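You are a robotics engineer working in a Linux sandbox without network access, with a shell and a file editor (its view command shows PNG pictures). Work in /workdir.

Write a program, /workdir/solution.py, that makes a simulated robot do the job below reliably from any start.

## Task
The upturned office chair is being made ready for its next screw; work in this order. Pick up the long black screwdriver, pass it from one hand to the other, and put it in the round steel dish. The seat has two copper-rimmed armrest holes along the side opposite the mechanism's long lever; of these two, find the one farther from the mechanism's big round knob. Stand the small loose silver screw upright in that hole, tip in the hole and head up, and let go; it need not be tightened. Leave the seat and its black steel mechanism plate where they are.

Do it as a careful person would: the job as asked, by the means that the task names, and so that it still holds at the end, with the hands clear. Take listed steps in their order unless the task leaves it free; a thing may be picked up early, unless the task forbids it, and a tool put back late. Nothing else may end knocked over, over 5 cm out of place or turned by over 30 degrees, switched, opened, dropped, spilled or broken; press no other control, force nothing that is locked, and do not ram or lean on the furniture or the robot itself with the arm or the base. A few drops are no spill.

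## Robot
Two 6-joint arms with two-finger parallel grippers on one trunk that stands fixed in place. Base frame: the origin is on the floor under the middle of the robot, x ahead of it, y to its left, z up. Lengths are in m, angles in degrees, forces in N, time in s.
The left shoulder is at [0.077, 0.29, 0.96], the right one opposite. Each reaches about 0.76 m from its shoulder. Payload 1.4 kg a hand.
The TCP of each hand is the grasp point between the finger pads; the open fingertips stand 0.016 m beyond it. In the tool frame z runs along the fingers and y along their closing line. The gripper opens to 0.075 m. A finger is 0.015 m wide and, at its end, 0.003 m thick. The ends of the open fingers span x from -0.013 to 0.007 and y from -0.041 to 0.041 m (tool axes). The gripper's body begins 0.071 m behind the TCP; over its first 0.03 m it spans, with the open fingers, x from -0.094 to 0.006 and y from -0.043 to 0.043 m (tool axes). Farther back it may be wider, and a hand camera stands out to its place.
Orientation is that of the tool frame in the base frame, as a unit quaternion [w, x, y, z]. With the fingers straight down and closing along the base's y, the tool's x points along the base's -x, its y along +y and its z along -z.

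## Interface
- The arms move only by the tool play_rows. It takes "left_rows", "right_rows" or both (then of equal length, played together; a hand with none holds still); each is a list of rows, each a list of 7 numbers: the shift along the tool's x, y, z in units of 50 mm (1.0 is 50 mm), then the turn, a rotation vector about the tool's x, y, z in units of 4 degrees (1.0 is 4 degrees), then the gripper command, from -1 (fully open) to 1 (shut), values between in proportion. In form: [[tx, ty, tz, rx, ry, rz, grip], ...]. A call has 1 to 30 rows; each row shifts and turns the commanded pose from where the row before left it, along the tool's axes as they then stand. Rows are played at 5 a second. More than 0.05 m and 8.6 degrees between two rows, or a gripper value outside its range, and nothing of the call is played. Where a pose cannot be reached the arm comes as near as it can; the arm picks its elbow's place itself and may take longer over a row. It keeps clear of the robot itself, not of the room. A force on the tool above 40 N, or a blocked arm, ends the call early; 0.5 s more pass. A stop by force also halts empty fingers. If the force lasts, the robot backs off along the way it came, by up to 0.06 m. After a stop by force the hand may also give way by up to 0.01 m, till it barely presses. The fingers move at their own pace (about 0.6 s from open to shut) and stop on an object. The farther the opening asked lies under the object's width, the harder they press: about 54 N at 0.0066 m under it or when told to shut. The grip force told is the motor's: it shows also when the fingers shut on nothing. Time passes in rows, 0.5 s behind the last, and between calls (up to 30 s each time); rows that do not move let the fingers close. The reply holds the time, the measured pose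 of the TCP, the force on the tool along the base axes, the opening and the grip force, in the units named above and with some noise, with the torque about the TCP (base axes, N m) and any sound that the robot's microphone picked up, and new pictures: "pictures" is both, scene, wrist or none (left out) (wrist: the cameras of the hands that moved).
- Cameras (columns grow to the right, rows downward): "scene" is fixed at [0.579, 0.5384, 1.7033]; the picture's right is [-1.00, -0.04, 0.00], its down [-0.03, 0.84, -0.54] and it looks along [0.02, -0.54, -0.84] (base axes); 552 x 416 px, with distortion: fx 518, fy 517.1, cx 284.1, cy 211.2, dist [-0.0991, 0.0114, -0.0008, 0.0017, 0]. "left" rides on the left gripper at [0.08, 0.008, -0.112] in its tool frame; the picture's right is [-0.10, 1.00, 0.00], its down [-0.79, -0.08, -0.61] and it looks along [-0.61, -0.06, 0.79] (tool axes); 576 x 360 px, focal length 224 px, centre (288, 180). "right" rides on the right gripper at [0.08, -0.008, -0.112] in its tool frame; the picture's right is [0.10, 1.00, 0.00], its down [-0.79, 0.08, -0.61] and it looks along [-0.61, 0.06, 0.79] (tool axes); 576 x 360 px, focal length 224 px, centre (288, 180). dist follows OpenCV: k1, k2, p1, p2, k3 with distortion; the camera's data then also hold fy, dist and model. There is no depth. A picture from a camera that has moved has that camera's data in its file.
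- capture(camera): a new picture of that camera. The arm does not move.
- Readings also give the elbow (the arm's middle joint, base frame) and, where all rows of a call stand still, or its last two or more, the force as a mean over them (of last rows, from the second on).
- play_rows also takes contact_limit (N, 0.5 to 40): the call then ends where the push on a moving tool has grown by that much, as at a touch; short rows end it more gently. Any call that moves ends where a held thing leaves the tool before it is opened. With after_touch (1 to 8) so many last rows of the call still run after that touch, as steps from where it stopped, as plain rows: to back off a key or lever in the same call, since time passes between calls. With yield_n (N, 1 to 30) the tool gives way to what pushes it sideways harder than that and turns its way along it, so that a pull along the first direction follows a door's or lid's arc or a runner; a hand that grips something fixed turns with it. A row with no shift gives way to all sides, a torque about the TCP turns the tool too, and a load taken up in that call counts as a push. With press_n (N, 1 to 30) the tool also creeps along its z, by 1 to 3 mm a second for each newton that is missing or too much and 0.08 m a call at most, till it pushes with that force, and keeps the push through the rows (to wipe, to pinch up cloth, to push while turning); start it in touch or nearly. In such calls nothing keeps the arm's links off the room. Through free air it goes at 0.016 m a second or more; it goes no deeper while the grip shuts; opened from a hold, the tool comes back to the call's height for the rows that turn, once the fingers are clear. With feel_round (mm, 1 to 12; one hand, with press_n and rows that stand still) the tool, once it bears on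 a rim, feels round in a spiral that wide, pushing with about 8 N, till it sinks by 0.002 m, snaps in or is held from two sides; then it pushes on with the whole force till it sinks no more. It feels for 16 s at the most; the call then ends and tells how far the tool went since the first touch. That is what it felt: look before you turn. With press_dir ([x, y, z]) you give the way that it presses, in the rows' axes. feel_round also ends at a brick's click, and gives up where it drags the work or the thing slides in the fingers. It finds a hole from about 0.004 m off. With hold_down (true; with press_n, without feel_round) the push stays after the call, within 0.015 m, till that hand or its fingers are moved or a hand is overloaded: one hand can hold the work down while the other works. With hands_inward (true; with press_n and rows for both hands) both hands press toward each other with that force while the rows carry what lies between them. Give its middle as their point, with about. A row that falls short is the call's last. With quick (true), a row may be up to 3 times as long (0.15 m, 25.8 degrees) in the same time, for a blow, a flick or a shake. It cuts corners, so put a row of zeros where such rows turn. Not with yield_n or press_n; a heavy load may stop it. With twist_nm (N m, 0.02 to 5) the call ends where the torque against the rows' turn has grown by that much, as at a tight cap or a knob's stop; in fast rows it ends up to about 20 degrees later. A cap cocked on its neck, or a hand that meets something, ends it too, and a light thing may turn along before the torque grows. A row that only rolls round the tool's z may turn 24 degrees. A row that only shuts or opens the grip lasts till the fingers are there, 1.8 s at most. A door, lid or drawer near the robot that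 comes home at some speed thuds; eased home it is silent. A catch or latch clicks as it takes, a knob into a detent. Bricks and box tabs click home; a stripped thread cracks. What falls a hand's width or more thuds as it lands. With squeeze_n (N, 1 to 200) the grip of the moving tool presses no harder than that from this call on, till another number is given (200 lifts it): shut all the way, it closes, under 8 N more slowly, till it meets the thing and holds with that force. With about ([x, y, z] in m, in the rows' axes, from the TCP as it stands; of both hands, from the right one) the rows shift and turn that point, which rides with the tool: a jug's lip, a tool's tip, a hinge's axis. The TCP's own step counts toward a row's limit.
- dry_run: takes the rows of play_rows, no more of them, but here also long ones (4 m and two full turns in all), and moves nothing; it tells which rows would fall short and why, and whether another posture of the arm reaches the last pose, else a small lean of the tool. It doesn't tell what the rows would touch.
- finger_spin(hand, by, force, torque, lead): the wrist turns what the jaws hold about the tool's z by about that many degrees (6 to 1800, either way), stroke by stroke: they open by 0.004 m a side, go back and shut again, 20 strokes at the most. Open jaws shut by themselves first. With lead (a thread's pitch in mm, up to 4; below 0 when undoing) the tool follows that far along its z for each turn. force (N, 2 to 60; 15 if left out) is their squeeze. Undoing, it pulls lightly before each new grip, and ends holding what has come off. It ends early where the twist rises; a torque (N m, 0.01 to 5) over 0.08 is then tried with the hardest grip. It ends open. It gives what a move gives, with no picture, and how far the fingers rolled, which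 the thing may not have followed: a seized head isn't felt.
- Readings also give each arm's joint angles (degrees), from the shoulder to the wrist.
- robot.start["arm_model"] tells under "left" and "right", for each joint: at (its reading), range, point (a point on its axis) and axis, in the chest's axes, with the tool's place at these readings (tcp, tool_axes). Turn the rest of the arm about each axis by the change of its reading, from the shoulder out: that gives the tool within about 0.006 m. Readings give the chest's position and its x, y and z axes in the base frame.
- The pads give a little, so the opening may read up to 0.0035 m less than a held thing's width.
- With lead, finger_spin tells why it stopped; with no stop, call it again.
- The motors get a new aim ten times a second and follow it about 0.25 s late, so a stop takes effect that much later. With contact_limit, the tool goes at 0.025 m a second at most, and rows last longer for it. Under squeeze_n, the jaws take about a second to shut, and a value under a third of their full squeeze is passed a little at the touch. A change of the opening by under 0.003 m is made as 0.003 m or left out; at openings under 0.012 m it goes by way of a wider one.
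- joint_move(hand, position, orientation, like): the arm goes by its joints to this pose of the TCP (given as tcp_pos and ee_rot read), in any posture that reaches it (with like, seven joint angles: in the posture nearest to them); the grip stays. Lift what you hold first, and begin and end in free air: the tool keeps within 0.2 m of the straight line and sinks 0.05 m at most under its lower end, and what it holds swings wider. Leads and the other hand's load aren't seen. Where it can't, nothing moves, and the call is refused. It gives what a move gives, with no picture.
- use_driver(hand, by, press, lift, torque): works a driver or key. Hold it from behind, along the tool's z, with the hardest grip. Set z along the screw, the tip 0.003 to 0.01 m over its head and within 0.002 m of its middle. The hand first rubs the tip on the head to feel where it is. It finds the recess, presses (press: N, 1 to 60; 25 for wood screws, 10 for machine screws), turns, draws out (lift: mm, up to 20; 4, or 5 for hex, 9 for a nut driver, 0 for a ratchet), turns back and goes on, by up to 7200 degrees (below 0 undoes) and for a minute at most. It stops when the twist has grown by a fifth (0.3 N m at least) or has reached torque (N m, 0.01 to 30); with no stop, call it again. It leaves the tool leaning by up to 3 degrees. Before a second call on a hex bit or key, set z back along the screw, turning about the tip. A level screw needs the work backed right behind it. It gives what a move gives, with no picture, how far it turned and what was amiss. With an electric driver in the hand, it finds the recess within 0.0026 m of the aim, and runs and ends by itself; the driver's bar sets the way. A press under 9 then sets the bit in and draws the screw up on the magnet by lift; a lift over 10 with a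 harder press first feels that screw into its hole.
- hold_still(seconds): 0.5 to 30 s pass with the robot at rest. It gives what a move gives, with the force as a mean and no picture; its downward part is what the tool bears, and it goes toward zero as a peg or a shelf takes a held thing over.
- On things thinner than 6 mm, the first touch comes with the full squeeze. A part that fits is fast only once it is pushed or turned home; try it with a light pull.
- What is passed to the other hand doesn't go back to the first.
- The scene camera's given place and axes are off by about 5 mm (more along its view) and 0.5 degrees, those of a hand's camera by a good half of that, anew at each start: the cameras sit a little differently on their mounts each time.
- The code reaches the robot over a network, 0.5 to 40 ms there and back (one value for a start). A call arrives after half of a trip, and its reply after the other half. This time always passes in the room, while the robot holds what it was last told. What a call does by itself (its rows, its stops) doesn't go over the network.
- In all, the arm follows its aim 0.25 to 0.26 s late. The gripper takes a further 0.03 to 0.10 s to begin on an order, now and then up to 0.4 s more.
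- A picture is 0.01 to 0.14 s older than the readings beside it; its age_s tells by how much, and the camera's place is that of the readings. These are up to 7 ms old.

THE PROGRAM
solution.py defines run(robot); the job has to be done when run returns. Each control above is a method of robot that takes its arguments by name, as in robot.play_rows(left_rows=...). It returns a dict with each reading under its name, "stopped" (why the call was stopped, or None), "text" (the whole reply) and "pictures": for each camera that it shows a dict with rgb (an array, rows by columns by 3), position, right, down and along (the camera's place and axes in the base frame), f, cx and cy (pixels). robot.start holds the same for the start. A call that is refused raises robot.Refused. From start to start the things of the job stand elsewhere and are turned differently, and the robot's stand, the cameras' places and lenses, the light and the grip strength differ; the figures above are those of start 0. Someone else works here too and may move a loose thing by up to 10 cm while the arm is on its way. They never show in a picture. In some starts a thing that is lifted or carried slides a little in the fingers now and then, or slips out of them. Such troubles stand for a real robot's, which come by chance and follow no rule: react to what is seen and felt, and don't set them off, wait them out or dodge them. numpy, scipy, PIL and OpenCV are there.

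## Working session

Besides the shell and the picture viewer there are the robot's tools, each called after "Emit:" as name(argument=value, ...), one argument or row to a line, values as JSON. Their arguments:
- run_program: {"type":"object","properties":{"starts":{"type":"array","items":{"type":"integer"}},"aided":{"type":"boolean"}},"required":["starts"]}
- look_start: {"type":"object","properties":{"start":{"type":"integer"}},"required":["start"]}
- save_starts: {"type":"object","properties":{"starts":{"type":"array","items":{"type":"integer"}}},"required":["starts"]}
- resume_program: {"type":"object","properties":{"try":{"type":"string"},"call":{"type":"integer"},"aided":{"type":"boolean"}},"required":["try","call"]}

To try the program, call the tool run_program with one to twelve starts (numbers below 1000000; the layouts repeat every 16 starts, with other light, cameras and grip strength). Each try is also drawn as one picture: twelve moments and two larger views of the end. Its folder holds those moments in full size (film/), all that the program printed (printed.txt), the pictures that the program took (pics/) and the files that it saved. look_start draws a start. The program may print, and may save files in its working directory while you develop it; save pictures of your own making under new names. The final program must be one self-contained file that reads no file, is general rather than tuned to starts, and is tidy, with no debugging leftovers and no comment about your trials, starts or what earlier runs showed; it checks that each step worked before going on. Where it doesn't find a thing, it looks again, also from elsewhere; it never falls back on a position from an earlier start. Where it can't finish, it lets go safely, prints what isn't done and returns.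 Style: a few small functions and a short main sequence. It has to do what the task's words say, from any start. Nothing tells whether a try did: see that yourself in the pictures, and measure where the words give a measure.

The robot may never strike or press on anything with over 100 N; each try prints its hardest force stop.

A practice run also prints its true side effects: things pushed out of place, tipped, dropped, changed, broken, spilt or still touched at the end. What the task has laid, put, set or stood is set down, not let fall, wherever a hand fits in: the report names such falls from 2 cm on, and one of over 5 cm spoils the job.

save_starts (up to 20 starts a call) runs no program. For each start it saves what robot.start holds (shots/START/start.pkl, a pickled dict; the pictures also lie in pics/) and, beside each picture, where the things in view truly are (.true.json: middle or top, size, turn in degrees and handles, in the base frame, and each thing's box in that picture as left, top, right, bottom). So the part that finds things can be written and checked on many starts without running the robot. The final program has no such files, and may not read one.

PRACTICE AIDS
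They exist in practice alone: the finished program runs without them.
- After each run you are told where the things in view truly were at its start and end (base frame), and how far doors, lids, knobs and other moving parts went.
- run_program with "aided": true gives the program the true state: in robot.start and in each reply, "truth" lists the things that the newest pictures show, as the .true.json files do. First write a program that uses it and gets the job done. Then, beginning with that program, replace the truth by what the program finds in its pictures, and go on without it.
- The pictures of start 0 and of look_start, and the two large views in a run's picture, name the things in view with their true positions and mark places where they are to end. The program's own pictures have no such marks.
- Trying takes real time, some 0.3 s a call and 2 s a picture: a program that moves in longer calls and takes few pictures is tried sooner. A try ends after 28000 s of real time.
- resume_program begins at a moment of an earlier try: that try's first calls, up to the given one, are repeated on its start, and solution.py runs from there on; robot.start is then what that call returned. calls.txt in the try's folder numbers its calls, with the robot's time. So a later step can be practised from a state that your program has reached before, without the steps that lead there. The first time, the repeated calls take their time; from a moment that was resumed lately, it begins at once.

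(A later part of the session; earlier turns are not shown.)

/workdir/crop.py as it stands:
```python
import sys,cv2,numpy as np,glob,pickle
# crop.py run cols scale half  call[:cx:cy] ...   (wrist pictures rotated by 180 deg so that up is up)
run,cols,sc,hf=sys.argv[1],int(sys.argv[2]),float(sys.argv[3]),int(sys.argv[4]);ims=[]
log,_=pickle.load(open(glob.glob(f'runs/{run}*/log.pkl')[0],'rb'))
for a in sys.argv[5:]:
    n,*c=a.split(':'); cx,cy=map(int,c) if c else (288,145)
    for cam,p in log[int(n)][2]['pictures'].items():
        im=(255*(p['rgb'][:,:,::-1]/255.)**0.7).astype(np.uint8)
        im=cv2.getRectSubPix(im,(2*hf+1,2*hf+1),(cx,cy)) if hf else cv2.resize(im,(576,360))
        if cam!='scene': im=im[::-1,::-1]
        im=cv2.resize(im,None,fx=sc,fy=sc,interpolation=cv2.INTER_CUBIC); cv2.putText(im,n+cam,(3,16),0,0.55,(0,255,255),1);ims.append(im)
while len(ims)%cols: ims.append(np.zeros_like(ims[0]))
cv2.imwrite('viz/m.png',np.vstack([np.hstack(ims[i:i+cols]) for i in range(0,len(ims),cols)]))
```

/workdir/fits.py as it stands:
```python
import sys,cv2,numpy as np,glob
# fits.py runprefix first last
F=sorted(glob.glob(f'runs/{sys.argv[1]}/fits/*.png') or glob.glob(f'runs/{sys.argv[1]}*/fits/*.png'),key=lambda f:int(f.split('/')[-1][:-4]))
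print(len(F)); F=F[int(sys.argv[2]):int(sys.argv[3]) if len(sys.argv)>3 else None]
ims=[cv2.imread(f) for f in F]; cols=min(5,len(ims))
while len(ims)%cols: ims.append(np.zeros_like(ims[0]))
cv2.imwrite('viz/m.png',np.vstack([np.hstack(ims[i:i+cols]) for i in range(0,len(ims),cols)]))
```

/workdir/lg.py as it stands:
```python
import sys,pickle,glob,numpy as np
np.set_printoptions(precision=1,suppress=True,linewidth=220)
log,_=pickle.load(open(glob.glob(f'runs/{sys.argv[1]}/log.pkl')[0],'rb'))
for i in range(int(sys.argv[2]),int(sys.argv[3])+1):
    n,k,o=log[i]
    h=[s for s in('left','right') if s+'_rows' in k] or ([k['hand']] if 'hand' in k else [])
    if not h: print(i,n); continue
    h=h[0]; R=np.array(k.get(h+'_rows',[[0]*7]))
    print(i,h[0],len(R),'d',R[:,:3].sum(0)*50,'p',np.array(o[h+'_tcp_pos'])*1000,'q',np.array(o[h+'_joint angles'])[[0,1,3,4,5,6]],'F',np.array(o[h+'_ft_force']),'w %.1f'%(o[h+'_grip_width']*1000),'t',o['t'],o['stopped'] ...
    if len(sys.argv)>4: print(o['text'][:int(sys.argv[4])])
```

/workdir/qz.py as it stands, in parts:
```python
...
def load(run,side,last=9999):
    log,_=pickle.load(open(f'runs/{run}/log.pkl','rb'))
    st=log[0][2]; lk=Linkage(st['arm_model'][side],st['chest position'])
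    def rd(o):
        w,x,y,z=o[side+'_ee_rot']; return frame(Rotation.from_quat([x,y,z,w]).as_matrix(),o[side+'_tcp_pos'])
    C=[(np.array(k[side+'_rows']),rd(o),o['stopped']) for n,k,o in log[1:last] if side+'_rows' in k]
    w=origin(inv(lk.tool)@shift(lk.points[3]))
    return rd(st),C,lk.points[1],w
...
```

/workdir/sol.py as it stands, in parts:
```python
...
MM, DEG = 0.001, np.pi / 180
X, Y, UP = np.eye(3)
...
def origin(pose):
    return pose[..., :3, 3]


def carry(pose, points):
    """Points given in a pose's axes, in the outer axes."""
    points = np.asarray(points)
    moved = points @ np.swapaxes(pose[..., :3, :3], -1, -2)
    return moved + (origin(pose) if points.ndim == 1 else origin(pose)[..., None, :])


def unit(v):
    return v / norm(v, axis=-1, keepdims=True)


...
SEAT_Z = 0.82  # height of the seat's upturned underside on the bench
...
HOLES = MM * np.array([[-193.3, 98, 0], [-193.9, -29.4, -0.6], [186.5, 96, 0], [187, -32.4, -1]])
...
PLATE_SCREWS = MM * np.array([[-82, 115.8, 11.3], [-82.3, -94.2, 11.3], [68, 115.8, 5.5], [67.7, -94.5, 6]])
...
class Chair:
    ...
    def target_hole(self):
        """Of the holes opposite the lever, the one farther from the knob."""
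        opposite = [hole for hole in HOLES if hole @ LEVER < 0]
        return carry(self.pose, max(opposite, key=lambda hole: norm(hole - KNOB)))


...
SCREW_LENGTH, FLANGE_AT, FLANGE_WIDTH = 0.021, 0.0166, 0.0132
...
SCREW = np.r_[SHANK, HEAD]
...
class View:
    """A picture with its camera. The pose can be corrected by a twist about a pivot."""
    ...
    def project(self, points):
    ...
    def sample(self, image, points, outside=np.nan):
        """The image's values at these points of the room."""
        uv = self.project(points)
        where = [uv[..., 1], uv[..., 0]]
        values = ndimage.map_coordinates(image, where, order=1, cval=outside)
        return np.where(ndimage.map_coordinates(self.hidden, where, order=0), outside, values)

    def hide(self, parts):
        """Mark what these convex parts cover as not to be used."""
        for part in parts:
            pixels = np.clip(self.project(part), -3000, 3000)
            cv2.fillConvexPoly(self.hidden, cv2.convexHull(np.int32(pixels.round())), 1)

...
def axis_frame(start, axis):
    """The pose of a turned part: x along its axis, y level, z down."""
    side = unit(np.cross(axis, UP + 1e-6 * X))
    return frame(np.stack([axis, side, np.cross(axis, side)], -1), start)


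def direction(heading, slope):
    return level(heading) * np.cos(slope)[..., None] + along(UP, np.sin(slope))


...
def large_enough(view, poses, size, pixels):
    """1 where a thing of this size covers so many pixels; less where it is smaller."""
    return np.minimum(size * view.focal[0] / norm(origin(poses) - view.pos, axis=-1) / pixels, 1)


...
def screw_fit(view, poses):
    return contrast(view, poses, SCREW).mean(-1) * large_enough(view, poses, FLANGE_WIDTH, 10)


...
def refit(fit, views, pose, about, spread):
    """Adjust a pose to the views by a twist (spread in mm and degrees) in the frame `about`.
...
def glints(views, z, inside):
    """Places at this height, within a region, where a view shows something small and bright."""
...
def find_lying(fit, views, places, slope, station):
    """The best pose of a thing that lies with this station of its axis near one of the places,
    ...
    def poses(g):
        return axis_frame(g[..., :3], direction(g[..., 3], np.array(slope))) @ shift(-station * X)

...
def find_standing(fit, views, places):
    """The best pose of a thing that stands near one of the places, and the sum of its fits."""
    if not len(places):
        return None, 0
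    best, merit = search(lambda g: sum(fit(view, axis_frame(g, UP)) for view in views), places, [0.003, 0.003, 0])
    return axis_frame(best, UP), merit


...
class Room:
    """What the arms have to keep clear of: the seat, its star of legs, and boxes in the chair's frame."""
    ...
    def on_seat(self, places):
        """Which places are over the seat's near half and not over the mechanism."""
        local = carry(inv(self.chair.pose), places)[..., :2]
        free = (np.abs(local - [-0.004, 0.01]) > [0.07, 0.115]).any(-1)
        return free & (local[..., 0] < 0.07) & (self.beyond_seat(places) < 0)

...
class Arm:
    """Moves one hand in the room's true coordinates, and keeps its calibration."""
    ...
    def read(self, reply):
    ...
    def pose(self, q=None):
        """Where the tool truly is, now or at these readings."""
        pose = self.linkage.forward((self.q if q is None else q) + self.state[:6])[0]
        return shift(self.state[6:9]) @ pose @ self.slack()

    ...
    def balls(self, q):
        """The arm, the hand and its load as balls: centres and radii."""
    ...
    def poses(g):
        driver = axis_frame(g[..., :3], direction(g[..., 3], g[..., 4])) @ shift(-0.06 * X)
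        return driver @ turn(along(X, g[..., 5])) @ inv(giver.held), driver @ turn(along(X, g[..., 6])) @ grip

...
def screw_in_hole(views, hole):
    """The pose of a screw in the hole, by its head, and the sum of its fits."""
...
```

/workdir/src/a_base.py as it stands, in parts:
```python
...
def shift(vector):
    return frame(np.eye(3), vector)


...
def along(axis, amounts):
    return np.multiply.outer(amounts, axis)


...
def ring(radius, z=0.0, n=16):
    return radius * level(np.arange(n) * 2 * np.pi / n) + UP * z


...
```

View /workdir/runs/027_start5/film.png

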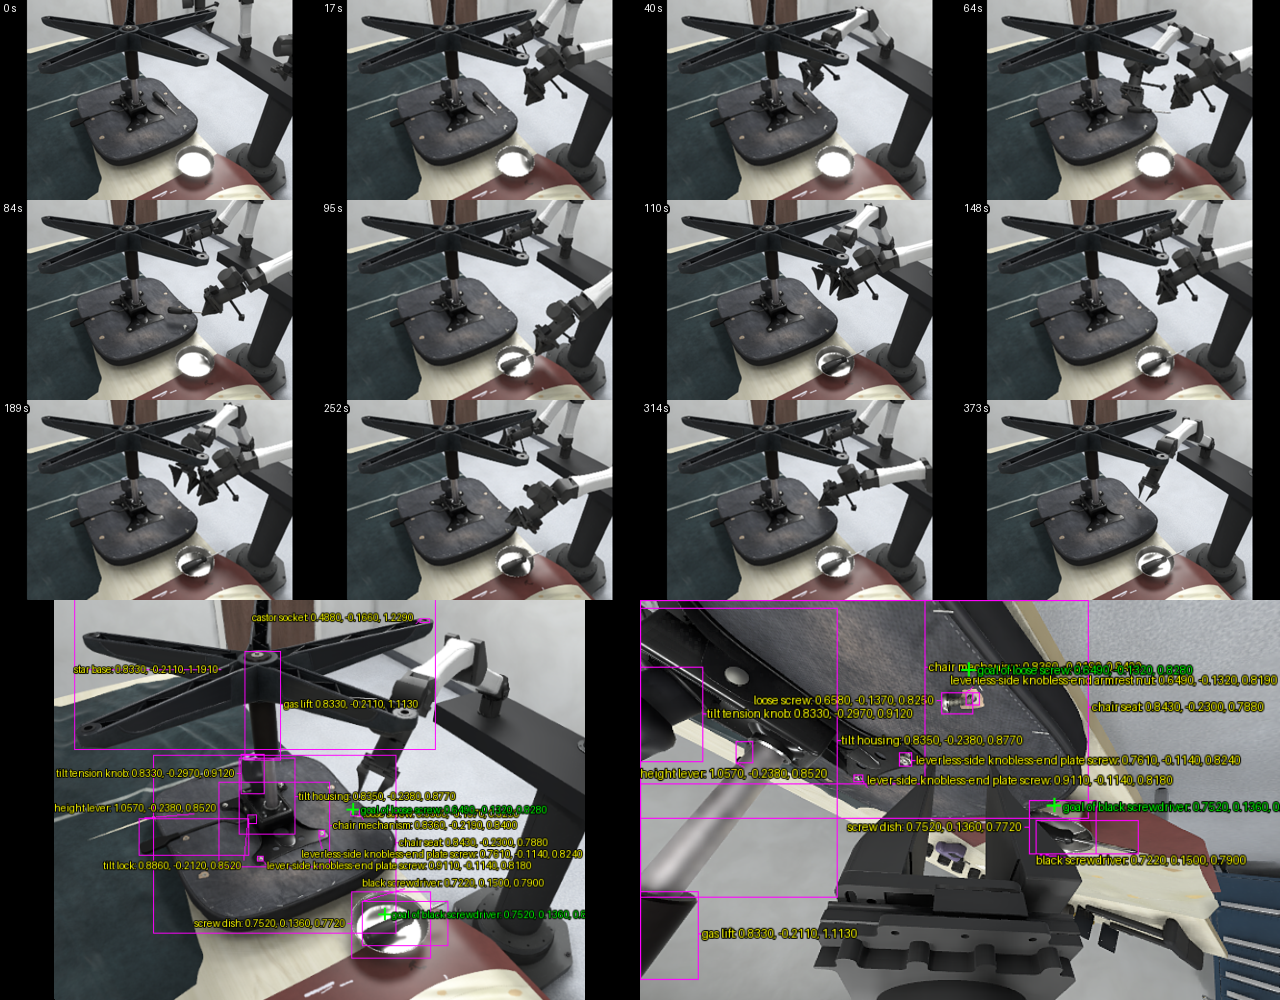

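```bash
cd /workdir && mkdir -p sv && cat > replay.py <<'EOF'
# replay.py run...: replays logs with the current sol.py and dumps survey views to sv/
import sys,pickle,glob,os,numpy as np,sol
class Done(Exception): pass
class Fake:
    class Refused(Exception): pass
    def __init__(s,log): s.log_=log; s.i=0; s.start=log[0][2]; s.views=[]
    def hook(s,room): s.room=room
    def __getattr__(s,n):
        def call(**k):
            s.i+=1
            if s.i>=len(s.log_) or s.log_[s.i][0]!=n: raise Done((s.i,n))
            return s.log_[s.i][2]
        return call
def truth(f,name):
    for n,k,o in f.log_[:f.i+1][::-1]:
        T={t['name']:t for t in o.get('truth') or []}
        if name in T:
            c=np.array([t for t in f.start['truth'] if t['name']=='chair seat'][0]['centre']); c[2]=sol.SEAT_Z
            return sol.carry(f.room.chair.pose,np.array(T[name]['centre'])-c),T[name].get('tilt')
sol.note=lambda *w: None
survey=sol.survey
for run in sys.argv[1:]:
    f=Fake(pickle.load(open(f'runs/{run}/log.pkl','rb'))[0])
    def s2(arms,place):
        v=survey(arms,place); r=arms[0].room
        pickle.dump(dict(views=[dict(w.__dict__,rgb=w.rgb.astype(np.uint8),gray=None) for w in v],chair=r.chair.pose,screw=truth(f,'loose screw'),driver=truth(f,'black screwdriver')),open(f'sv/{run}_{f.i:03d}.pkl','wb'))
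        return v
    sol.survey=s2
    try: sol.run(f); print(run,'end',f.i,len(f.log_))
    except Done as d: print(run,'diverged',d)
EOF
(python3 replay.py 026_start0 026_start10 027_start1 027_start2 027_start3 &  python3 replay.py 027_start4 027_start5 027_start6 027_start7 027_start8; wait) 2>&1 | grep -v Warn; ls sv | wc -l; du -sh sv runs; df -h . | tail -1
```

```text
  note("stands %.2f" % fit, "lean %.0f" % (np.arccos(screw[2, 0]) / DEG), (carry(screw, X * FLANGE_AT) - hole) / MM, check("loose screw", carry(screw, X * 0.0103)))  # DEV
026_start0 end 106 107
026_start10 end 197 198
027_start1 end 102 103
027_start2 end 108 109
027_start3 end 114 115
027_start4 end 100 101
Not done: the screw is no longer where it was
027_start5 end 190 191
027_start6 end 109 110
027_start7 end 105 106
027_start8 end 114 115
34
84M	sv
1.1G	runs
/dev/vda        252G  2.7G   79G   4% /
```

```bash
cd /workdir && cat > svlib.py <<'EOF'
import pickle,glob,numpy as np,cv2,sol
from sol import *
np.set_printoptions(precision=2,suppress=True,linewidth=200)
def load(f):
    d=pickle.load(open(f,'rb')); V=[]
    for w in d['views']:
        v=View.__new__(View); v.__dict__.update(w); v.rgb=v.rgb.astype(np.float32); v.gray=np.log(cv2.GaussianBlur(v.rgb.mean(2),(0,0),0.6)+20); V.append(v)
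    room=Room.__new__(Room); p=d['chair']; room.chair=Chair(p[0,3],p[1,3],np.arctan2(p[1,0],p[0,0])); room.boxes={}
    return V,room,d
def edges(view,pose,samples):
    s,radius,way=samples.T[...,None]; axis=pose[:3,0]; middle=origin(pose)+s*axis; sight=middle-view.pos
    side=unit(np.cross(axis,sight)); normal=np.cross(unit(sight),side)*np.cos(way)+side*np.sin(way)
    return view.project(middle+radius*unit(normal-(normal*axis).sum(-1,keepdims=True)*axis))
def tile(v,pose,S,label='',size=140,dots=True):
    e=edges(v,pose,S); h,w=v.gray.shape; ec=np.clip(e,0,[w,h]); c=(ec.min(0)+ec.max(0))/2; half=int(max(np.ptp(ec,axis=0).max()/2+6,12))
    k=size/(2*half+1); im=cv2.resize(cv2.getRectSubPix((255*(v.rgb/255)**0.8).astype(np.uint8),(2*half+1,)*2,tuple(map(float,c))),(size,size),interpolation=cv2.INTER_CUBIC)
    if dots:
        for p in e: cv2.circle(im,tuple(np.int32(np.clip((p-c+half+.5)*k,-999,999))),1,(255,0,0),-1)
    if hasattr(v,'side'): im=im[::-1,::-1].copy()
    cv2.putText(im,label,(2,11),0,0.38,(255,255,0)); return im[:,:,::-1]
EOF
cat > t10.py <<'EOF'
from svlib import *
import sys
rows=[]
for f in sys.argv[1:]:
    V,room,d=load(f)
    for view in V: view.hide(room.chair.marks[len(HOLES):][:len(PLATE_SCREWS)])
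    found=[find_standing(screw_fit,V,glints(V,SEAT_Z+0.018,room.on_seat)-UP*0.018),find_lying(screw_fit,V,glints(V,SEAT_Z+0.0064,room.on_seat),13*DEG,FLANGE_AT),screw_in_hole(V,room.chair.target_hole())]
    row=[]
    for k,(p,m) in enumerate(found):
        fit=head_fit if k==2 else screw_fit
        row+=[tile(v,p,SCREW,'%s %.2f e%.0f'%('SLH'[k],fit(v,p[None])[0],norm(carry(p,X*.0103)-d['screw'][0])/MM)) for v in V]
    rows.append(np.hstack(row))
cv2.imwrite('viz/m.png',np.vstack(rows))
EOF
ls sv | tr '\n' ' '; python3 t10.py sv/027_start5_010.pkl sv/027_start5_062.pkl sv/027_start5_079.pkl sv/027_start5_186.pkl sv/027_start1_010.pkl sv/026_start10_035.pkl sv/027_start2_106.pkl
```

```text
026_start0_010.pkl 026_start0_062.pkl 026_start0_104.pkl 026_start10_010.pkl 026_start10_035.pkl 026_start10_091.pkl 026_start10_195.pkl 027_start1_010.pkl 027_start1_059.pkl 027_start1_100.pkl 027_start2_010.pkl 027_start2_060.pkl 027_start2_106.pkl 027_start3_010.pkl 027_start3_062.pkl 027_start3_112.pkl 027_start4_010.pkl 027_start4_058.pkl 027_start4_098.pkl 027_start5_010.pkl 027_start5_062.pkl 027_start5_079.pkl 027_start5_094.pkl 027_start5_111.pkl 027_start5_186.pkl 027_start6_010.pkl 027_start6_062.pkl 027_start6_107.pkl 027_start7_010.pkl 027_start7_059.pkl 027_start7_103.pkl 027_start8_010.pkl 027_start8_065.pkl 027_start8_112.pkl 
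```

View /workdir/viz/m.png

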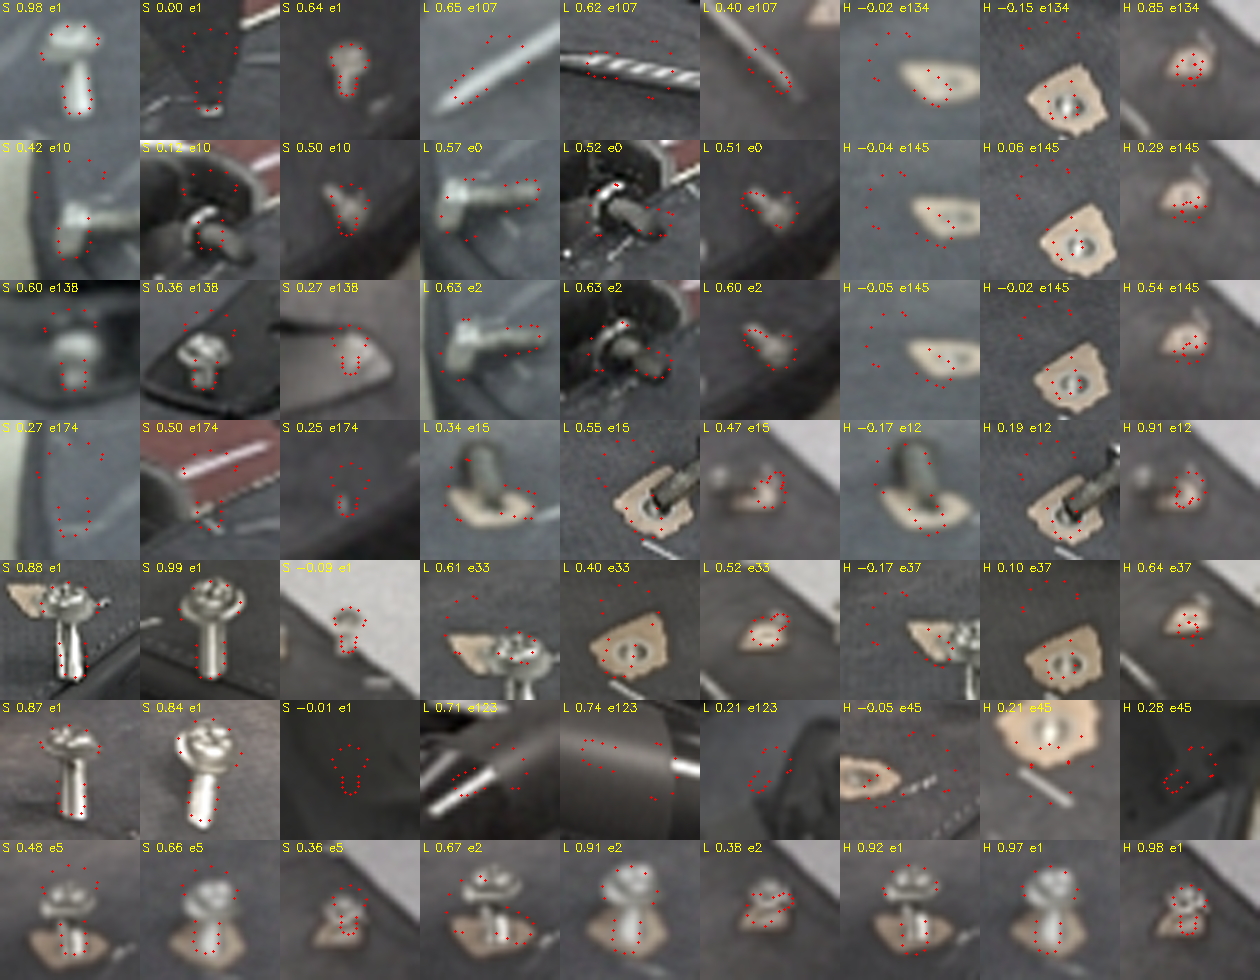

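```bash
cd /workdir && python3 fits.py 027_start5 0 0 2>/dev/null | head -1; python3 - <<'EOF'
import pickle,cv2,numpy as np
log,_=pickle.load(open('/workdir/runs/027_start5/log.pkl','rb'))
ims=[]
for i in (66,98,115,117,190,127):
    p=list(log[i][2]['pictures'].values())[0]
    t=[t for t in log[i][2]['truth'] if t['name']=='loose screw'][0]
    print(i,{k:v for k,v in t.items() if 'box' in k})
    im=(255*(p['rgb'][:,:,::-1]/255.)**0.8).astype(np.uint8)[30:290,138:438]
    ims.append(cv2.resize(im[::-1,::-1],None,fx=1.4,fy=1.4,interpolation=cv2.INTER_CUBIC))
cv2.imwrite('/workdir/viz/m.png',np.vstack([np.hstack(ims[:3]),np.hstack(ims[3:])]))
EOF
```

```text
84
66 {}
98 {}
115 {}
117 {}
190 {}
127 {}
```

View /workdir/viz/m.png

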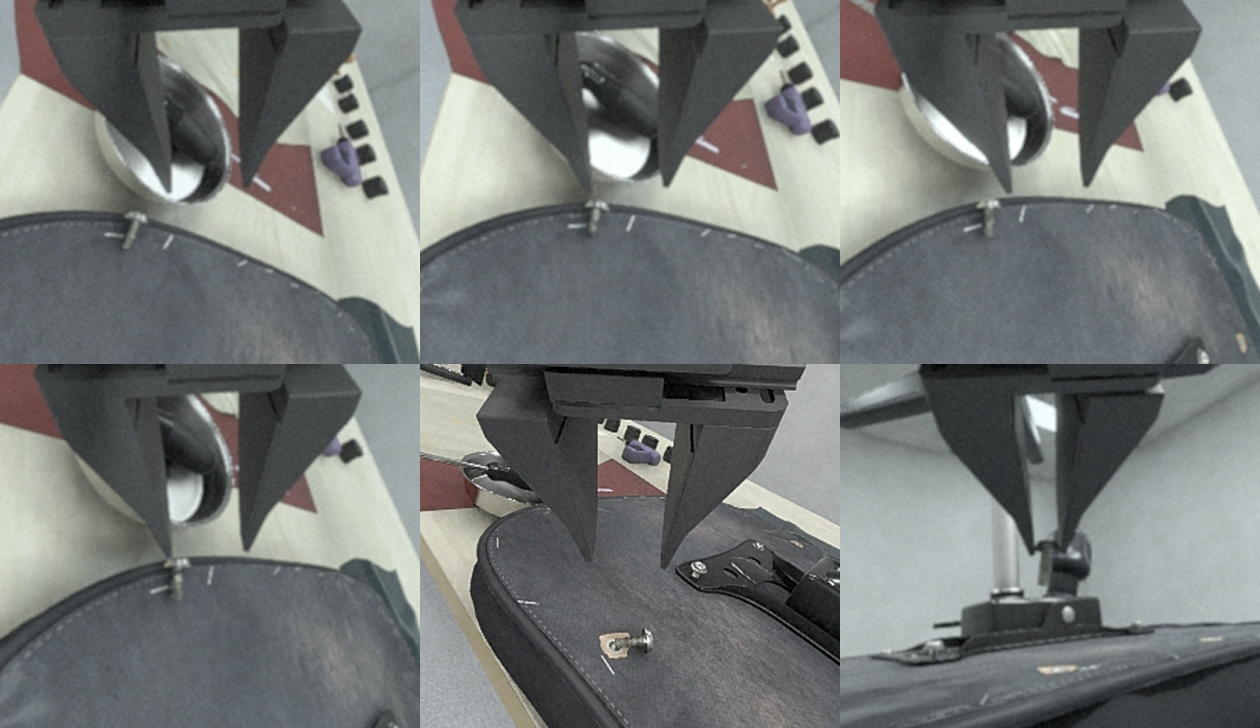

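```bash
cd /workdir && cat > t11.py <<'EOF'
from svlib import *
import sys
def fgmap(v):
    if not hasattr(v,'fg'):
        L=np.log(cv2.GaussianBlur(v.rgb,(0,0),0.6)+20)
        bg=np.log(cv2.medianBlur(np.uint8(v.rgb),41 if hasattr(v,'side') else 21).astype(np.float32)+20)
        v.fg=np.tanh(norm(L-bg,axis=-1)/0.35).astype(np.float32)
    return v.fg
def rim(view,poses,samples):
    s,radius,way=samples.T[...,None]
    axis=poses[:,None,:3,0]; middle=origin(poses)[:,None]+s*axis; sight=middle-view.pos
    side=unit(np.cross(axis,sight)); normal=np.cross(unit(sight),side)*np.cos(way)+side*np.sin(way)
    edge=middle+radius*unit(normal-(normal*axis).sum(-1,keepdims=True)*axis)
    return edge,normal*norm(sight,axis=-1,keepdims=True)/view.focal[0]
def region_fit(view,poses):
    e,st=rim(view,poses,SCREW); f=fgmap(view)
    return np.nan_to_num(view.sample(f,e-1.2*st)-view.sample(f,e+2*st)).mean(-1)*large_enough(view,poses,FLANGE_WIDTH,10)
def sub_fit(view,poses):
    e,st=rim(view,poses,SCREW); g=view.gray
    a,b,c=view.sample(g,e-1.2*st),view.sample(g,e+1.2*st),view.sample(g,e+4*st)
    r=np.nan_to_num(np.tanh((a-b)/0.18)); 
    return (np.maximum(r,-0.3*r)).mean(-1)*large_enough(view,poses,FLANGE_WIDTH,10)
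def both(view,poses): return 0.5*(screw_fit(view,poses)+region_fit(view,poses))
for f in sorted(glob.glob('sv/*.pkl'))[int(sys.argv[1])::2]:
    V,room,d=load(f); t=d['screw'][0]; hole=room.chair.target_hole()
    if norm((t-hole)[:2])<0.004: continue
    for view in V:
        view.hide([np.r_[m,m-UP*0.008] for m in room.chair.marks[len(HOLES):][:len(PLATE_SCREWS)]])
        if d['driver'][0][2]>0.82 and 'start10_035' not in f:
            p=axis_frame(d['driver'][0],direction(np.array(96*DEG),np.array(-5.3*DEG)))@shift(-0.093*X)
            p=refit(driver_fit,V[:2],p,shift(d['driver'][0]),[2,2,0,0,0,8])[0] if view is V[0] else pp
            pp=p
            view.hide([carry(p,np.r_[ring(r,a),ring(r,b)][:,[2,0,1]]) for r,a,b in((0.015,0,0.1),(0.003,0.1,0.186))])
    out=[]
    for fit in screw_fit,region_fit,both:
        res=[]
        for near in True,False:
            inside=lambda p:room.on_seat(p)&((norm((p-t)[:,:2],axis=1)<0.02)==near)
            res+=[find_standing(fit,V,glints(V,SEAT_Z+0.018,inside)-UP*0.018)[1],find_lying(fit,V,glints(V,SEAT_Z+0.0064,inside),13*DEG,FLANGE_AT)[1]]
        out.append('near S%.2f L%.2f far S%.2f L%.2f'%tuple(res))
    print(f[3:-4].ljust(16),'%2d'%d['screw'][1],' | '.join(out),flush=True)
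EOF
(python3 t11.py 0 > /tmp/a & python3 t11.py 1 > /tmp/b; wait); sort /tmp/a /tmp/b
```

```text
026_start0_010    0 near S2.14 L1.14 far S0.95 L1.23 | near S1.33 L0.71 far S0.61 L0.92 | near S1.70 L0.86 far S0.61 L0.81
026_start0_062    0 near S2.61 L1.51 far S1.03 L1.49 | near S1.62 L0.87 far S0.65 L1.09 | near S2.11 L1.12 far S0.79 L1.25
026_start10_010   0 near S1.81 L1.46 far S0.93 L1.27 | near S0.96 L0.64 far S0.52 L0.98 | near S1.35 L1.01 far S0.63 L0.93
026_start10_035   0 near S1.71 L1.32 far S1.18 L1.66 | near S0.95 L0.70 far S0.63 L1.26 | near S1.32 L1.00 far S0.66 L1.15
026_start10_091   0 near S1.82 L1.46 far S0.96 L1.33 | near S0.88 L0.75 far S0.74 L1.14 | near S1.35 L1.06 far S0.69 L0.99
027_start1_010    0 near S1.77 L1.55 far S1.10 L1.63 | near S1.47 L0.95 far S0.85 L0.88 | near S1.61 L1.17 far S0.57 L1.22
027_start1_059    0 near S1.94 L1.44 far S1.25 L1.57 | near S1.46 L0.84 far S0.70 L0.93 | near S1.68 L1.06 far S0.84 L1.23
027_start2_010    0 near S2.56 L1.80 far S1.06 L1.39 | near S1.81 L1.10 far S0.62 L0.93 | near S2.18 L1.41 far S0.67 L1.12
027_start2_060    0 near S2.59 L1.74 far S0.95 L1.56 | near S1.69 L1.11 far S0.66 L0.95 | near S2.14 L1.40 far S0.64 L1.22
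027_start3_010    0 near S2.54 L1.56 far S1.04 L1.45 | near S1.48 L0.96 far S0.55 L0.97 | near S2.01 L1.18 far S0.63 L1.18
027_start3_062    0 near S2.37 L1.40 far S1.05 L1.33 | near S1.30 L0.94 far S0.82 L1.01 | near S1.83 L1.15 far S0.70 L1.15
027_start4_010    0 near S2.45 L1.67 far S0.84 L1.57 | near S1.50 L0.95 far S0.67 L1.03 | near S1.95 L1.23 far S0.61 L1.20
027_start4_058    0 near S2.33 L1.69 far S1.04 L1.47 | near S1.53 L1.04 far S0.64 L1.11 | near S1.89 L1.18 far S0.69 L1.23
027_start5_010    0 near S1.62 L1.11 far S0.97 L1.53 | near S1.28 L0.81 far S0.54 L0.94 | near S1.45 L0.93 far S0.62 L1.19
027_start5_062   77 near S1.06 L1.59 far S1.05 L1.46 | near S0.73 L1.25 far S0.65 L0.92 | near S0.64 L1.22 far S0.61 L1.10
027_start5_079   77 near S0.98 L1.86 far S0.93 L1.46 | near S0.63 L1.13 far S0.70 L0.97 | near S0.63 L1.20 far S0.53 L1.10
027_start5_094   77 near S0.97 L1.87 far S0.97 L1.50 | near S0.74 L1.29 far S0.64 L0.97 | near S0.53 L1.43 far S0.58 L1.11
027_start5_111   77 near S1.10 L1.59 far S0.91 L1.47 | near S0.62 L1.21 far S0.70 L0.98 | near S0.67 L1.10 far S0.56 L1.13
027_start5_186   74 near S0.95 L1.35 far S1.02 L1.31 | near S0.48 L0.96 far S0.66 L0.92 | near S0.68 L1.08 far S0.71 L0.86
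027_start6_010    0 near S2.54 L1.29 far S1.11 L1.45 | near S1.55 L0.91 far S0.70 L1.03 | near S2.04 L1.01 far S0.83 L1.22
027_start6_062    0 near S2.57 L1.31 far S1.14 L1.34 | near S1.55 L0.91 far S0.62 L1.05 | near S2.06 L1.03 far S0.74 L1.11
027_start7_010    0 near S2.33 L1.60 far S0.85 L1.39 | near S1.39 L1.04 far S0.62 L0.91 | near S1.85 L1.28 far S0.62 L1.08
027_start7_059    0 near S2.43 L1.60 far S1.18 L1.67 | near S1.38 L0.90 far S0.68 L0.95 | near S1.90 L1.21 far S0.66 L1.20
027_start8_010    0 near S2.15 L1.71 far S1.12 L1.46 | near S1.36 L1.14 far S0.61 L0.95 | near S1.74 L1.40 far S0.66 L0.98
027_start8_065    0 near S2.20 L1.60 far S0.80 L1.19 | near S1.37 L1.06 far S0.70 L0.94 | near S1.78 L1.29 far S0.49 L1.11
```

```bash
cd /workdir && cat > t12.py <<'EOF'
from svlib import *
import sys
exec(open('t11.py').read().split('for f in sorted')[0])
rows=[]
for f in sys.argv[1:]:
    V,room,d=load(f); t=d['screw'][0]; hole=room.chair.target_hole()
    for view in V:
        view.hide([np.r_[m,m-UP*0.008] for m in room.chair.marks[len(HOLES):][:len(PLATE_SCREWS)]])
        view.hide(room.chair.marks[:4])
    row=[]
    for fit in screw_fit,region_fit:
      for near in True,False:
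        inside=lambda p:room.on_seat(p)&((norm((p-t)[:,:2],axis=1)<0.02)==near)
        p,m=find_lying(fit,V,glints(V,SEAT_Z+0.0064,inside),13*DEG,FLANGE_AT)
        row+=[tile(v,p,SCREW,'%.2f/%.2f e%.0f'%(fit(v,p[None])[0],m,norm(carry(p,X*.0103)-d['screw'][0])/MM),110) for v in V]
    rows.append(np.hstack(row))
cv2.imwrite('viz/m.png',np.vstack(rows))
EOF
python3 t12.py sv/027_start5_{062,079,094,111,186}.pkl sv/027_start7_059.pkl sv/027_start1_059.pkl sv/027_start2_060.pkl
```

```text
(no output)
```

View /workdir/viz/m.png

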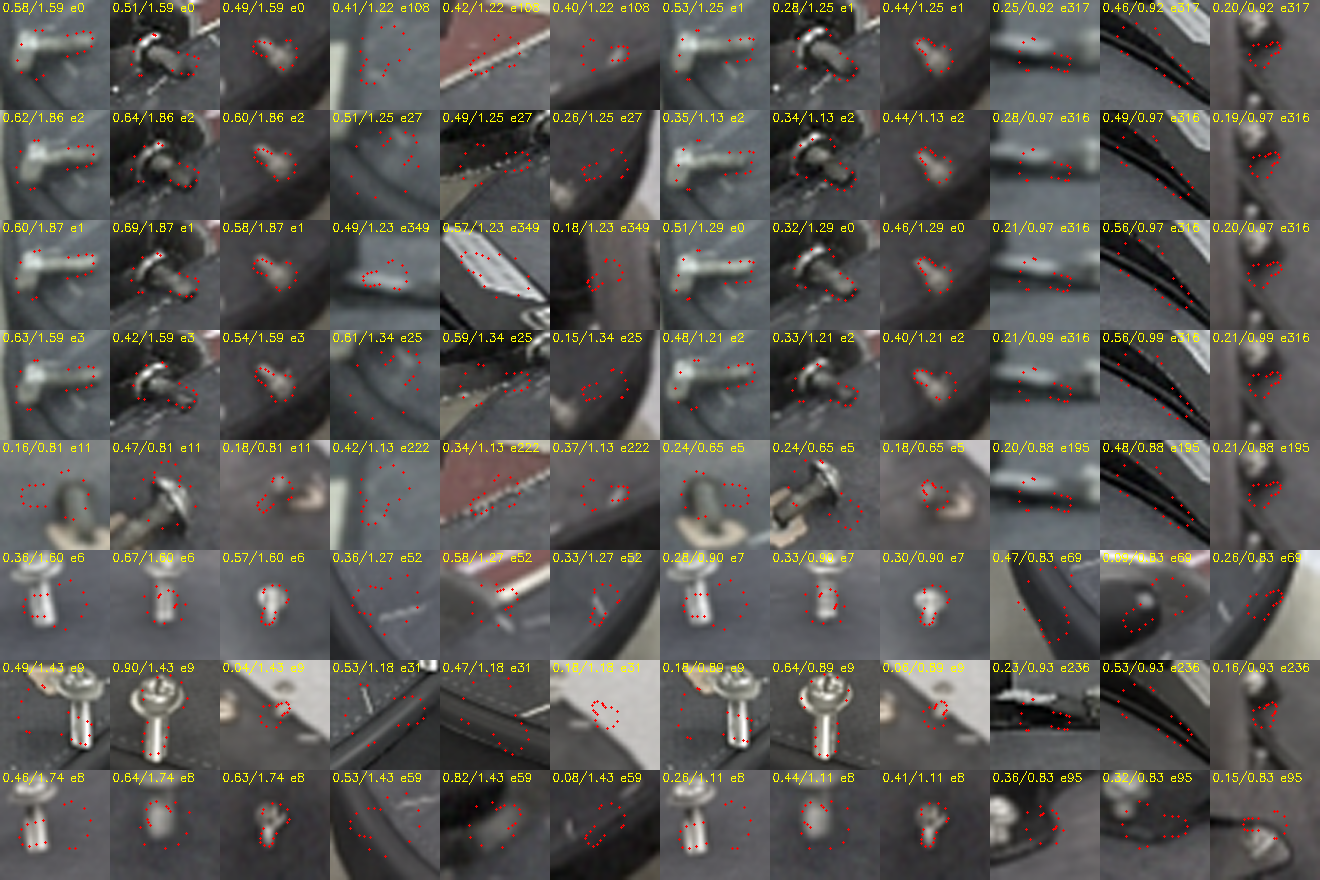

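```bash
cd /workdir && cat > t13.py <<'EOF'
from svlib import *
import sys
exec(open('t11.py').read().split('for f in sorted')[0])
def prep(v):
    c=cv2.GaussianBlur(v.rgb,(0,0),0.6)
    warm=cv2.GaussianBlur(np.log((c[...,0]+20)/(c[...,2]+20)),(0,0),0.7)
    v.white=v.gray-3*np.maximum(warm-np.median(warm)-0.08,0)
    k=31 if hasattr(v,'side') else 15
    v.glow=np.tanh((v.gray-cv2.morphologyEx(cv2.GaussianBlur(v.gray,(0,0),1.2),cv2.MORPH_OPEN,np.ones((k,k)))-0.1)/0.3)
    v.wglow=np.tanh((v.white-cv2.morphologyEx(cv2.GaussianBlur(v.gray,(0,0),1.2),cv2.MORPH_OPEN,np.ones((k,k)))-0.1)/0.3)
AX=along(X,np.array([2,5,8,11,17,19])*MM)
def glow(view,poses,im): return view.sample(im,carry(poses,AX),0).mean(-1)*large_enough(view,poses,FLANGE_WIDTH,10)
def f1(view,poses): return 0.6*screw_fit(view,poses)+0.4*glow(view,poses,view.glow)
def f2(view,poses): return 0.6*screw_fit(view,poses)+0.4*glow(view,poses,view.wglow)
def f3(view,poses): return screw_fit(view,poses)*np.maximum(glow(view,poses,view.wglow),0.0)**0.5
for f in sorted(glob.glob('sv/*.pkl'))[int(sys.argv[1])::2]:
    V,room,d=load(f); t=d['screw'][0]; hole=room.chair.target_hole()
    if norm((t-hole)[:2])<0.004 or f.endswith('_010.pkl') or '_035' in f: continue
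    for view in V:
        prep(view)
        view.hide([np.r_[m,m-UP*0.008] for m in room.chair.marks[len(HOLES):][:len(PLATE_SCREWS)]])
    out=[]
    for fit in f1,f2,f3:
        res=[]
        for near in True,False:
            inside=lambda p:room.on_seat(p)&((norm((p-t)[:,:2],axis=1)<0.02)==near)
            res+=[find_standing(fit,V,glints(V,SEAT_Z+0.018,inside)-UP*0.018)[1],find_lying(fit,V,glints(V,SEAT_Z+0.0064,inside),13*DEG,FLANGE_AT)[1]]
        out.append('near S%.2f L%.2f far S%.2f L%.2f'%tuple(res))
    print(f[3:-4].ljust(16),'%2d'%d['screw'][1],' | '.join(out),flush=True)
EOF
(python3 t13.py 0 > /tmp/a & python3 t13.py 1 > /tmp/b; wait); sort /tmp/a /tmp/b
```

```text
026_start0_062    0 near S2.50 L1.36 far S1.01 L1.67 | near S2.50 L1.36 far S0.87 L1.38 | near S2.33 L1.00 far S0.54 L0.99
026_start10_091   0 near S1.62 L1.25 far S0.76 L1.31 | near S1.62 L1.25 far S0.76 L1.22 | near S1.53 L1.17 far S0.43 L0.77
027_start1_059    0 near S1.79 L1.35 far S0.86 L1.73 | near S1.80 L1.24 far S0.86 L1.60 | near S1.80 L1.08 far S0.46 L1.17
027_start2_060    0 near S2.48 L1.77 far S0.81 L1.61 | near S2.48 L1.77 far S0.77 L1.47 | near S2.30 L1.39 far S0.49 L1.01
027_start3_062    0 near S2.26 L1.45 far S1.02 L1.32 | near S2.26 L1.45 far S1.02 L1.32 | near S2.00 L1.07 far S0.53 L1.00
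027_start4_058    0 near S2.27 L1.52 far S0.97 L1.49 | near S2.27 L1.52 far S0.97 L1.35 | near S2.04 L1.06 far S0.61 L0.97
027_start5_062   77 near S1.19 L1.63 far S0.90 L1.60 | near S1.18 L1.62 far S0.87 L1.40 | near S0.71 L1.17 far S0.47 L0.97
027_start5_079   77 near S1.09 L1.79 far S0.88 L1.50 | near S1.09 L1.77 far S0.85 L1.29 | near S0.64 L1.37 far S0.49 L0.95
027_start5_094   77 near S1.10 L1.92 far S0.92 L1.58 | near S1.10 L1.92 far S0.82 L1.42 | near S0.66 L1.51 far S0.54 L0.94
027_start5_111   77 near S1.24 L1.56 far S0.94 L1.55 | near S1.24 L1.55 far S0.87 L1.34 | near S0.76 L1.08 far S0.51 L0.95
027_start5_186   74 near S0.85 L1.36 far S0.85 L1.17 | near S0.79 L1.09 far S0.70 L0.92 | near S0.43 L0.70 far S0.48 L0.66
027_start6_062    0 near S2.41 L1.33 far S1.18 L1.37 | near S2.41 L1.33 far S1.18 L1.30 | near S2.20 L0.94 far S0.72 L0.90
027_start7_059    0 near S2.37 L1.64 far S0.93 L1.75 | near S2.37 L1.64 far S0.85 L1.48 | near S2.14 L1.22 far S0.50 L1.08
027_start8_065    0 near S2.00 L1.58 far S0.64 L1.47 | near S2.00 L1.58 far S0.65 L1.21 | near S1.65 L1.18 far S0.53 L0.98
```

```bash
cd /workdir && cat > t14.py <<'EOF'
import sys; run,call=sys.argv[1],int(sys.argv[2]); sys.argv=sys.argv[:1]
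exec(open('replay.py').read())
from sol import *
np.set_printoptions(precision=0,suppress=True,linewidth=200)
f=Fake(pickle.load(open(f'runs/{run}/log.pkl','rb'))[0])
play=sol.Arm.play
def p2(self,path,**o):
    if f.i+1==call:
        t=truth(f,'loose screw')[0]; print('screw',t*1000)
        for q in path:
            c,r=self.balls(q); d=norm(c-(t+UP*.008),axis=1)-r; k=d.argmin()
            print('tcp',origin(self.pose(q))*1000,'ball',k,'dist %.0f'%(d[k]*1000),'low %.0f'%((c[k,2]-r[k]-.82)*1000),'handle low %.0f'%((c[6,2]-r[6]-.82)*1000),'cam low %.0f'%((c[5,2]-r[5]-.82)*1000))
        raise Done()
    return play(self,path,**o)
sol.Arm.play=p2
try: sol.run(f)
except Done: pass
EOF
python3 t14.py 027_start5 45; python3 lg.py 027_start5 43 47 | cut -c1-170
```

```text
43 capture
44 capture
45 l 9 d [ -8.7 156.7 -45.7] p [647.5 155.4 893.1] q [14.4 47.7 66.4 20.1 93.1  4.3] F [-1.9 -0.4 -2. ] w 4.8 t 87.2 
46 l 5 d [49.6  2.  45.5] p [651.8 155.1 846.7] q [14.3 50.8 72.6  9.2 93.2  4.7] F [ 0.7 -1.1  0.7] w 4.8 t 88.7 
47 l 1 d [0. 0. 0.] p [651.8 155.1 846.7] q [14.3 50.8 72.6  9.2 93.2  4.7] F [-0.6 -0.5  1.3] w 4.8 t 89.4 Traceback (most recent call last):
  File "/workdir/t14.py", line 5, in <module>
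    f=Fake(pickle.load(open(f'runs/{run}/log.pkl','rb'))[0])
                       ~~~~^^^^^^^^^^^^^^^^^^^^^^^^^^^^
FileNotFoundError: [Errno 2] No such file or directory: 'runs/<function run at 0x7f4ce57f0540>/log.pkl'
```

```bash
cd /workdir && sed -i 's/run,call=sys.argv\[1\]/rn,call=sys.argv[1]/; s/runs\/{run}/runs\/{rn}/' t14.py && python3 t14.py 027_start5 45
```

```text
screw [700.  18. 830.]
tcp [611.  36. 876.] ball 8 dist 45 low 42 handle low 38 cam low 46
tcp [617.  52. 880.] ball 8 dist 33 low 45 handle low 40 cam low 51
tcp [626.  76. 886.] ball 7 dist 33 low 46 handle low 44 cam low 59
tcp [634. 105. 893.] ball 7 dist 56 low 52 handle low 49 cam low 69
tcp [641. 135. 901.] ball 7 dist 90 low 57 handle low 55 cam low 78
tcp [645. 160. 904.] ball 7 dist 121 low 59 handle low 56 cam low 84
tcp [647. 178. 905.] ball 7 dist 143 low 59 handle low 55 cam low 86
tcp [648. 184. 906.] ball 7 dist 151 low 59 handle low 55 cam low 87
tcp [648. 184. 906.] ball 7 dist 151 low 59 handle low 55 cam low 87
```

```bash
cd /workdir && python3 - <<'EOF'
import pickle
log,_=pickle.load(open('/workdir/runs/027_start5/log.pkl','rb'))
for i in range(36,49):
    T={t['name']:t for t in log[i][2].get('truth') or []}
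    print(i,log[i][0],log[i][2]['t'],[(T[n]['centre'],T[n].get('tilt'),T[n].get('turn')) if n in T else None for n in ('loose screw','black screwdriver')], log[i][2].get('sound'))
print(log[45][2]['text'][:900])
import numpy as np
np.set_printoptions(precision=2,suppress=True)
print(np.array(log[45][1]['left_rows']))
EOF
ls runs/027_start5/film; python3 crop.py 027_start5 2 1.1 0 42 44
```

```text
36 play_rows 72.9 [([0.707, -0.003, 0.83], 0, None), ([0.668, -0.037, 0.879], 31, None)] None
37 play_rows 74.2 [([0.707, -0.003, 0.83], 0, None), ([0.668, -0.037, 0.879], 31, None)] None
38 play_rows 75.1 [([0.707, -0.003, 0.83], 0, None), ([0.667, -0.037, 0.878], 31, None)] None
39 play_rows 76.7 [([0.707, -0.003, 0.83], 0, None), ([0.667, -0.037, 0.878], 31, None)] None
40 play_rows 78.2 [([0.707, -0.003, 0.83], 0, None), ([0.667, -0.037, 0.878], 31, None)] None
41 play_rows 83.2 [([0.707, -0.003, 0.83], 0, None), ([0.666, -0.036, 0.875], 29, None)] None
42 play_rows 83.9 [([0.707, -0.003, 0.83], 0, None), ([0.666, -0.036, 0.874], 28, None)] None
00_0s.png
01_17s.png
02_40s.png
03_64s.png
04_84s.png
05_95s.png
06_110s.png
07_148s.png
08_189s.png
09_252s.png
10_314s.png
11_373s.pngTraceback (most recent call last):
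  File "<stdin>", line 5, in <module>
KeyError: 't'
```

View /workdir/viz/m.png

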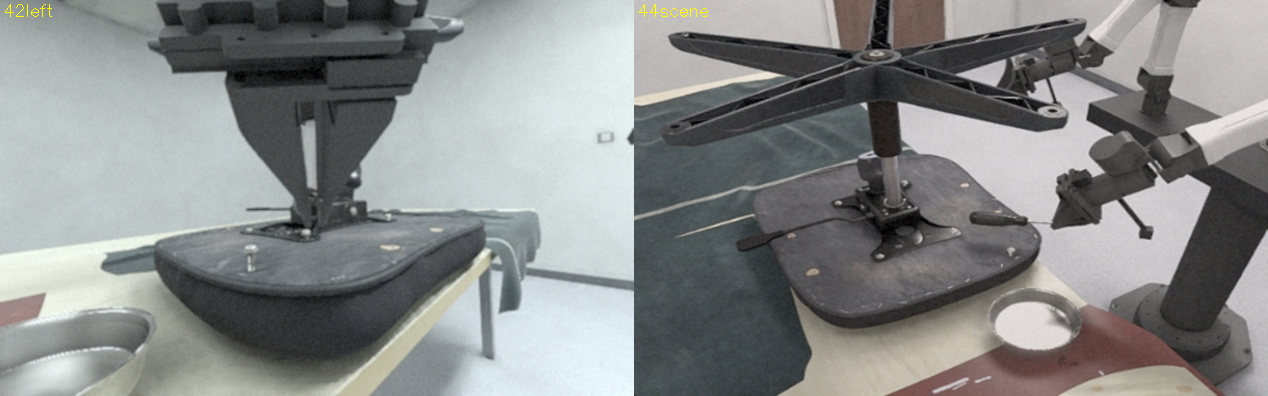

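```bash
cd /workdir && python3 lg.py 026_start10 28 32 | cut -c1-200; python3 - <<'EOF'
import pickle,numpy as np
np.set_printoptions(precision=2,suppress=True,linewidth=200)
log,_=pickle.load(open('/workdir/runs/026_start10/log.pkl','rb'))
print(len(log[30][1].get('left_rows') or log[30][1].get('right_rows')), log[30][2]['text'][:700])
m=log[0][2]['arm_model']['left']; print({k:np.array(v) for k,v in m.items() if k in('range','point')})
EOF
```

```text
28 r 4 d [0. 0. 0.] p [ 652.9 -219.4  900.6] q [ 5.9 49.9 58.1 41.4 98.5 89.5] F [-1.4 -0.6 -0.1] w 30.0 t 60.9 
29 r 5 d [ -1.2  20.9 -68.9] p [ 634.2 -212.9  958. ] q [ 6.9 44.4 54.8 50.3 98.9 90. ] F [-0.2 -1.3 -2.8] w 30.0 t 62.4 
30 r 30 d [ -59.3 -564.9  291.6] p [ 192.2 -425.4  818.2] q [-23.6  24.3 127.   57.4 124.8  66.7] F [ 3.9 -0.2 -2.2] w 30.0 t 68.2 
31 l 27 d [ -68.7 -549.   227.2] p [570.3 -72.9 924.8] q [35.2 49.6 59.1 20.  86.5  1.1] F [-3.9  3.5 -0.8] w 74.9 t 74.4 
32 l 1 d [0. 0. 0.] p [570.3 -72.9 924.7] q [35.2 49.6 59.1 20.  86.5  1.1] F [-3.9  3.8 -0.3] w 74.9 t 75.2 
30 t: 68.2
left_tcp_pos: [0.4228, 0.4497, 0.938]
left_ee_rot: [0.58, -0.165, 0.791, 0.105]
left_ft_force: [-2.0, -1.1, 0.7]
left_ft_torque: [-0.02, 0.05, 0.04]
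left_grip_width: 0.0749
left_grasp_force: 0.1
left_joint angles: [-22.9, -6.6, 0.0, 152.3, -37.9, 89.2, 1.3]
left_elbow: [0.0499, 0.296, 1.2221]
right_tcp_pos: [0.1922, -0.4254, 0.8182]
right_ee_rot: [-0.114, 0.603, 0.705, -0.356]
right_ft_force: [3.9, -0.2, -2.2]
right_ft_torque: [0.01, -0.06, -0.02]
right_grip_width: 0.03
right_grasp_force: 0.1
right_joint angles: [-23.6, 24.3, 0.0, 127.0, 57.4, 124.8, 66.7]
right_elbow: [0.178, -0.3519, 1.2009]
right hand out of reach, approached as far as the arm can: row 25 (row 25: the arm would me
{'range': array([[-148.,  173.],
       [ -88.,  118.],
       [   0.,    0.],
       [   2.,  175.],
       [ -88.,   88.],
       [   2.,  178.],
       [-118.,  118.]]), 'point': array([[ 0.06,  0.3 , -0.04],
       [ 0.08,  0.29,  0.  ],
       [ 0.08,  0.29,  0.  ],
       [ 0.11,  0.26,  0.26],
       [ 0.3 ,  0.1 ,  0.29],
       [ 0.33,  0.07,  0.22],
       [ 0.3 ,  0.1 ,  0.18]])}
```

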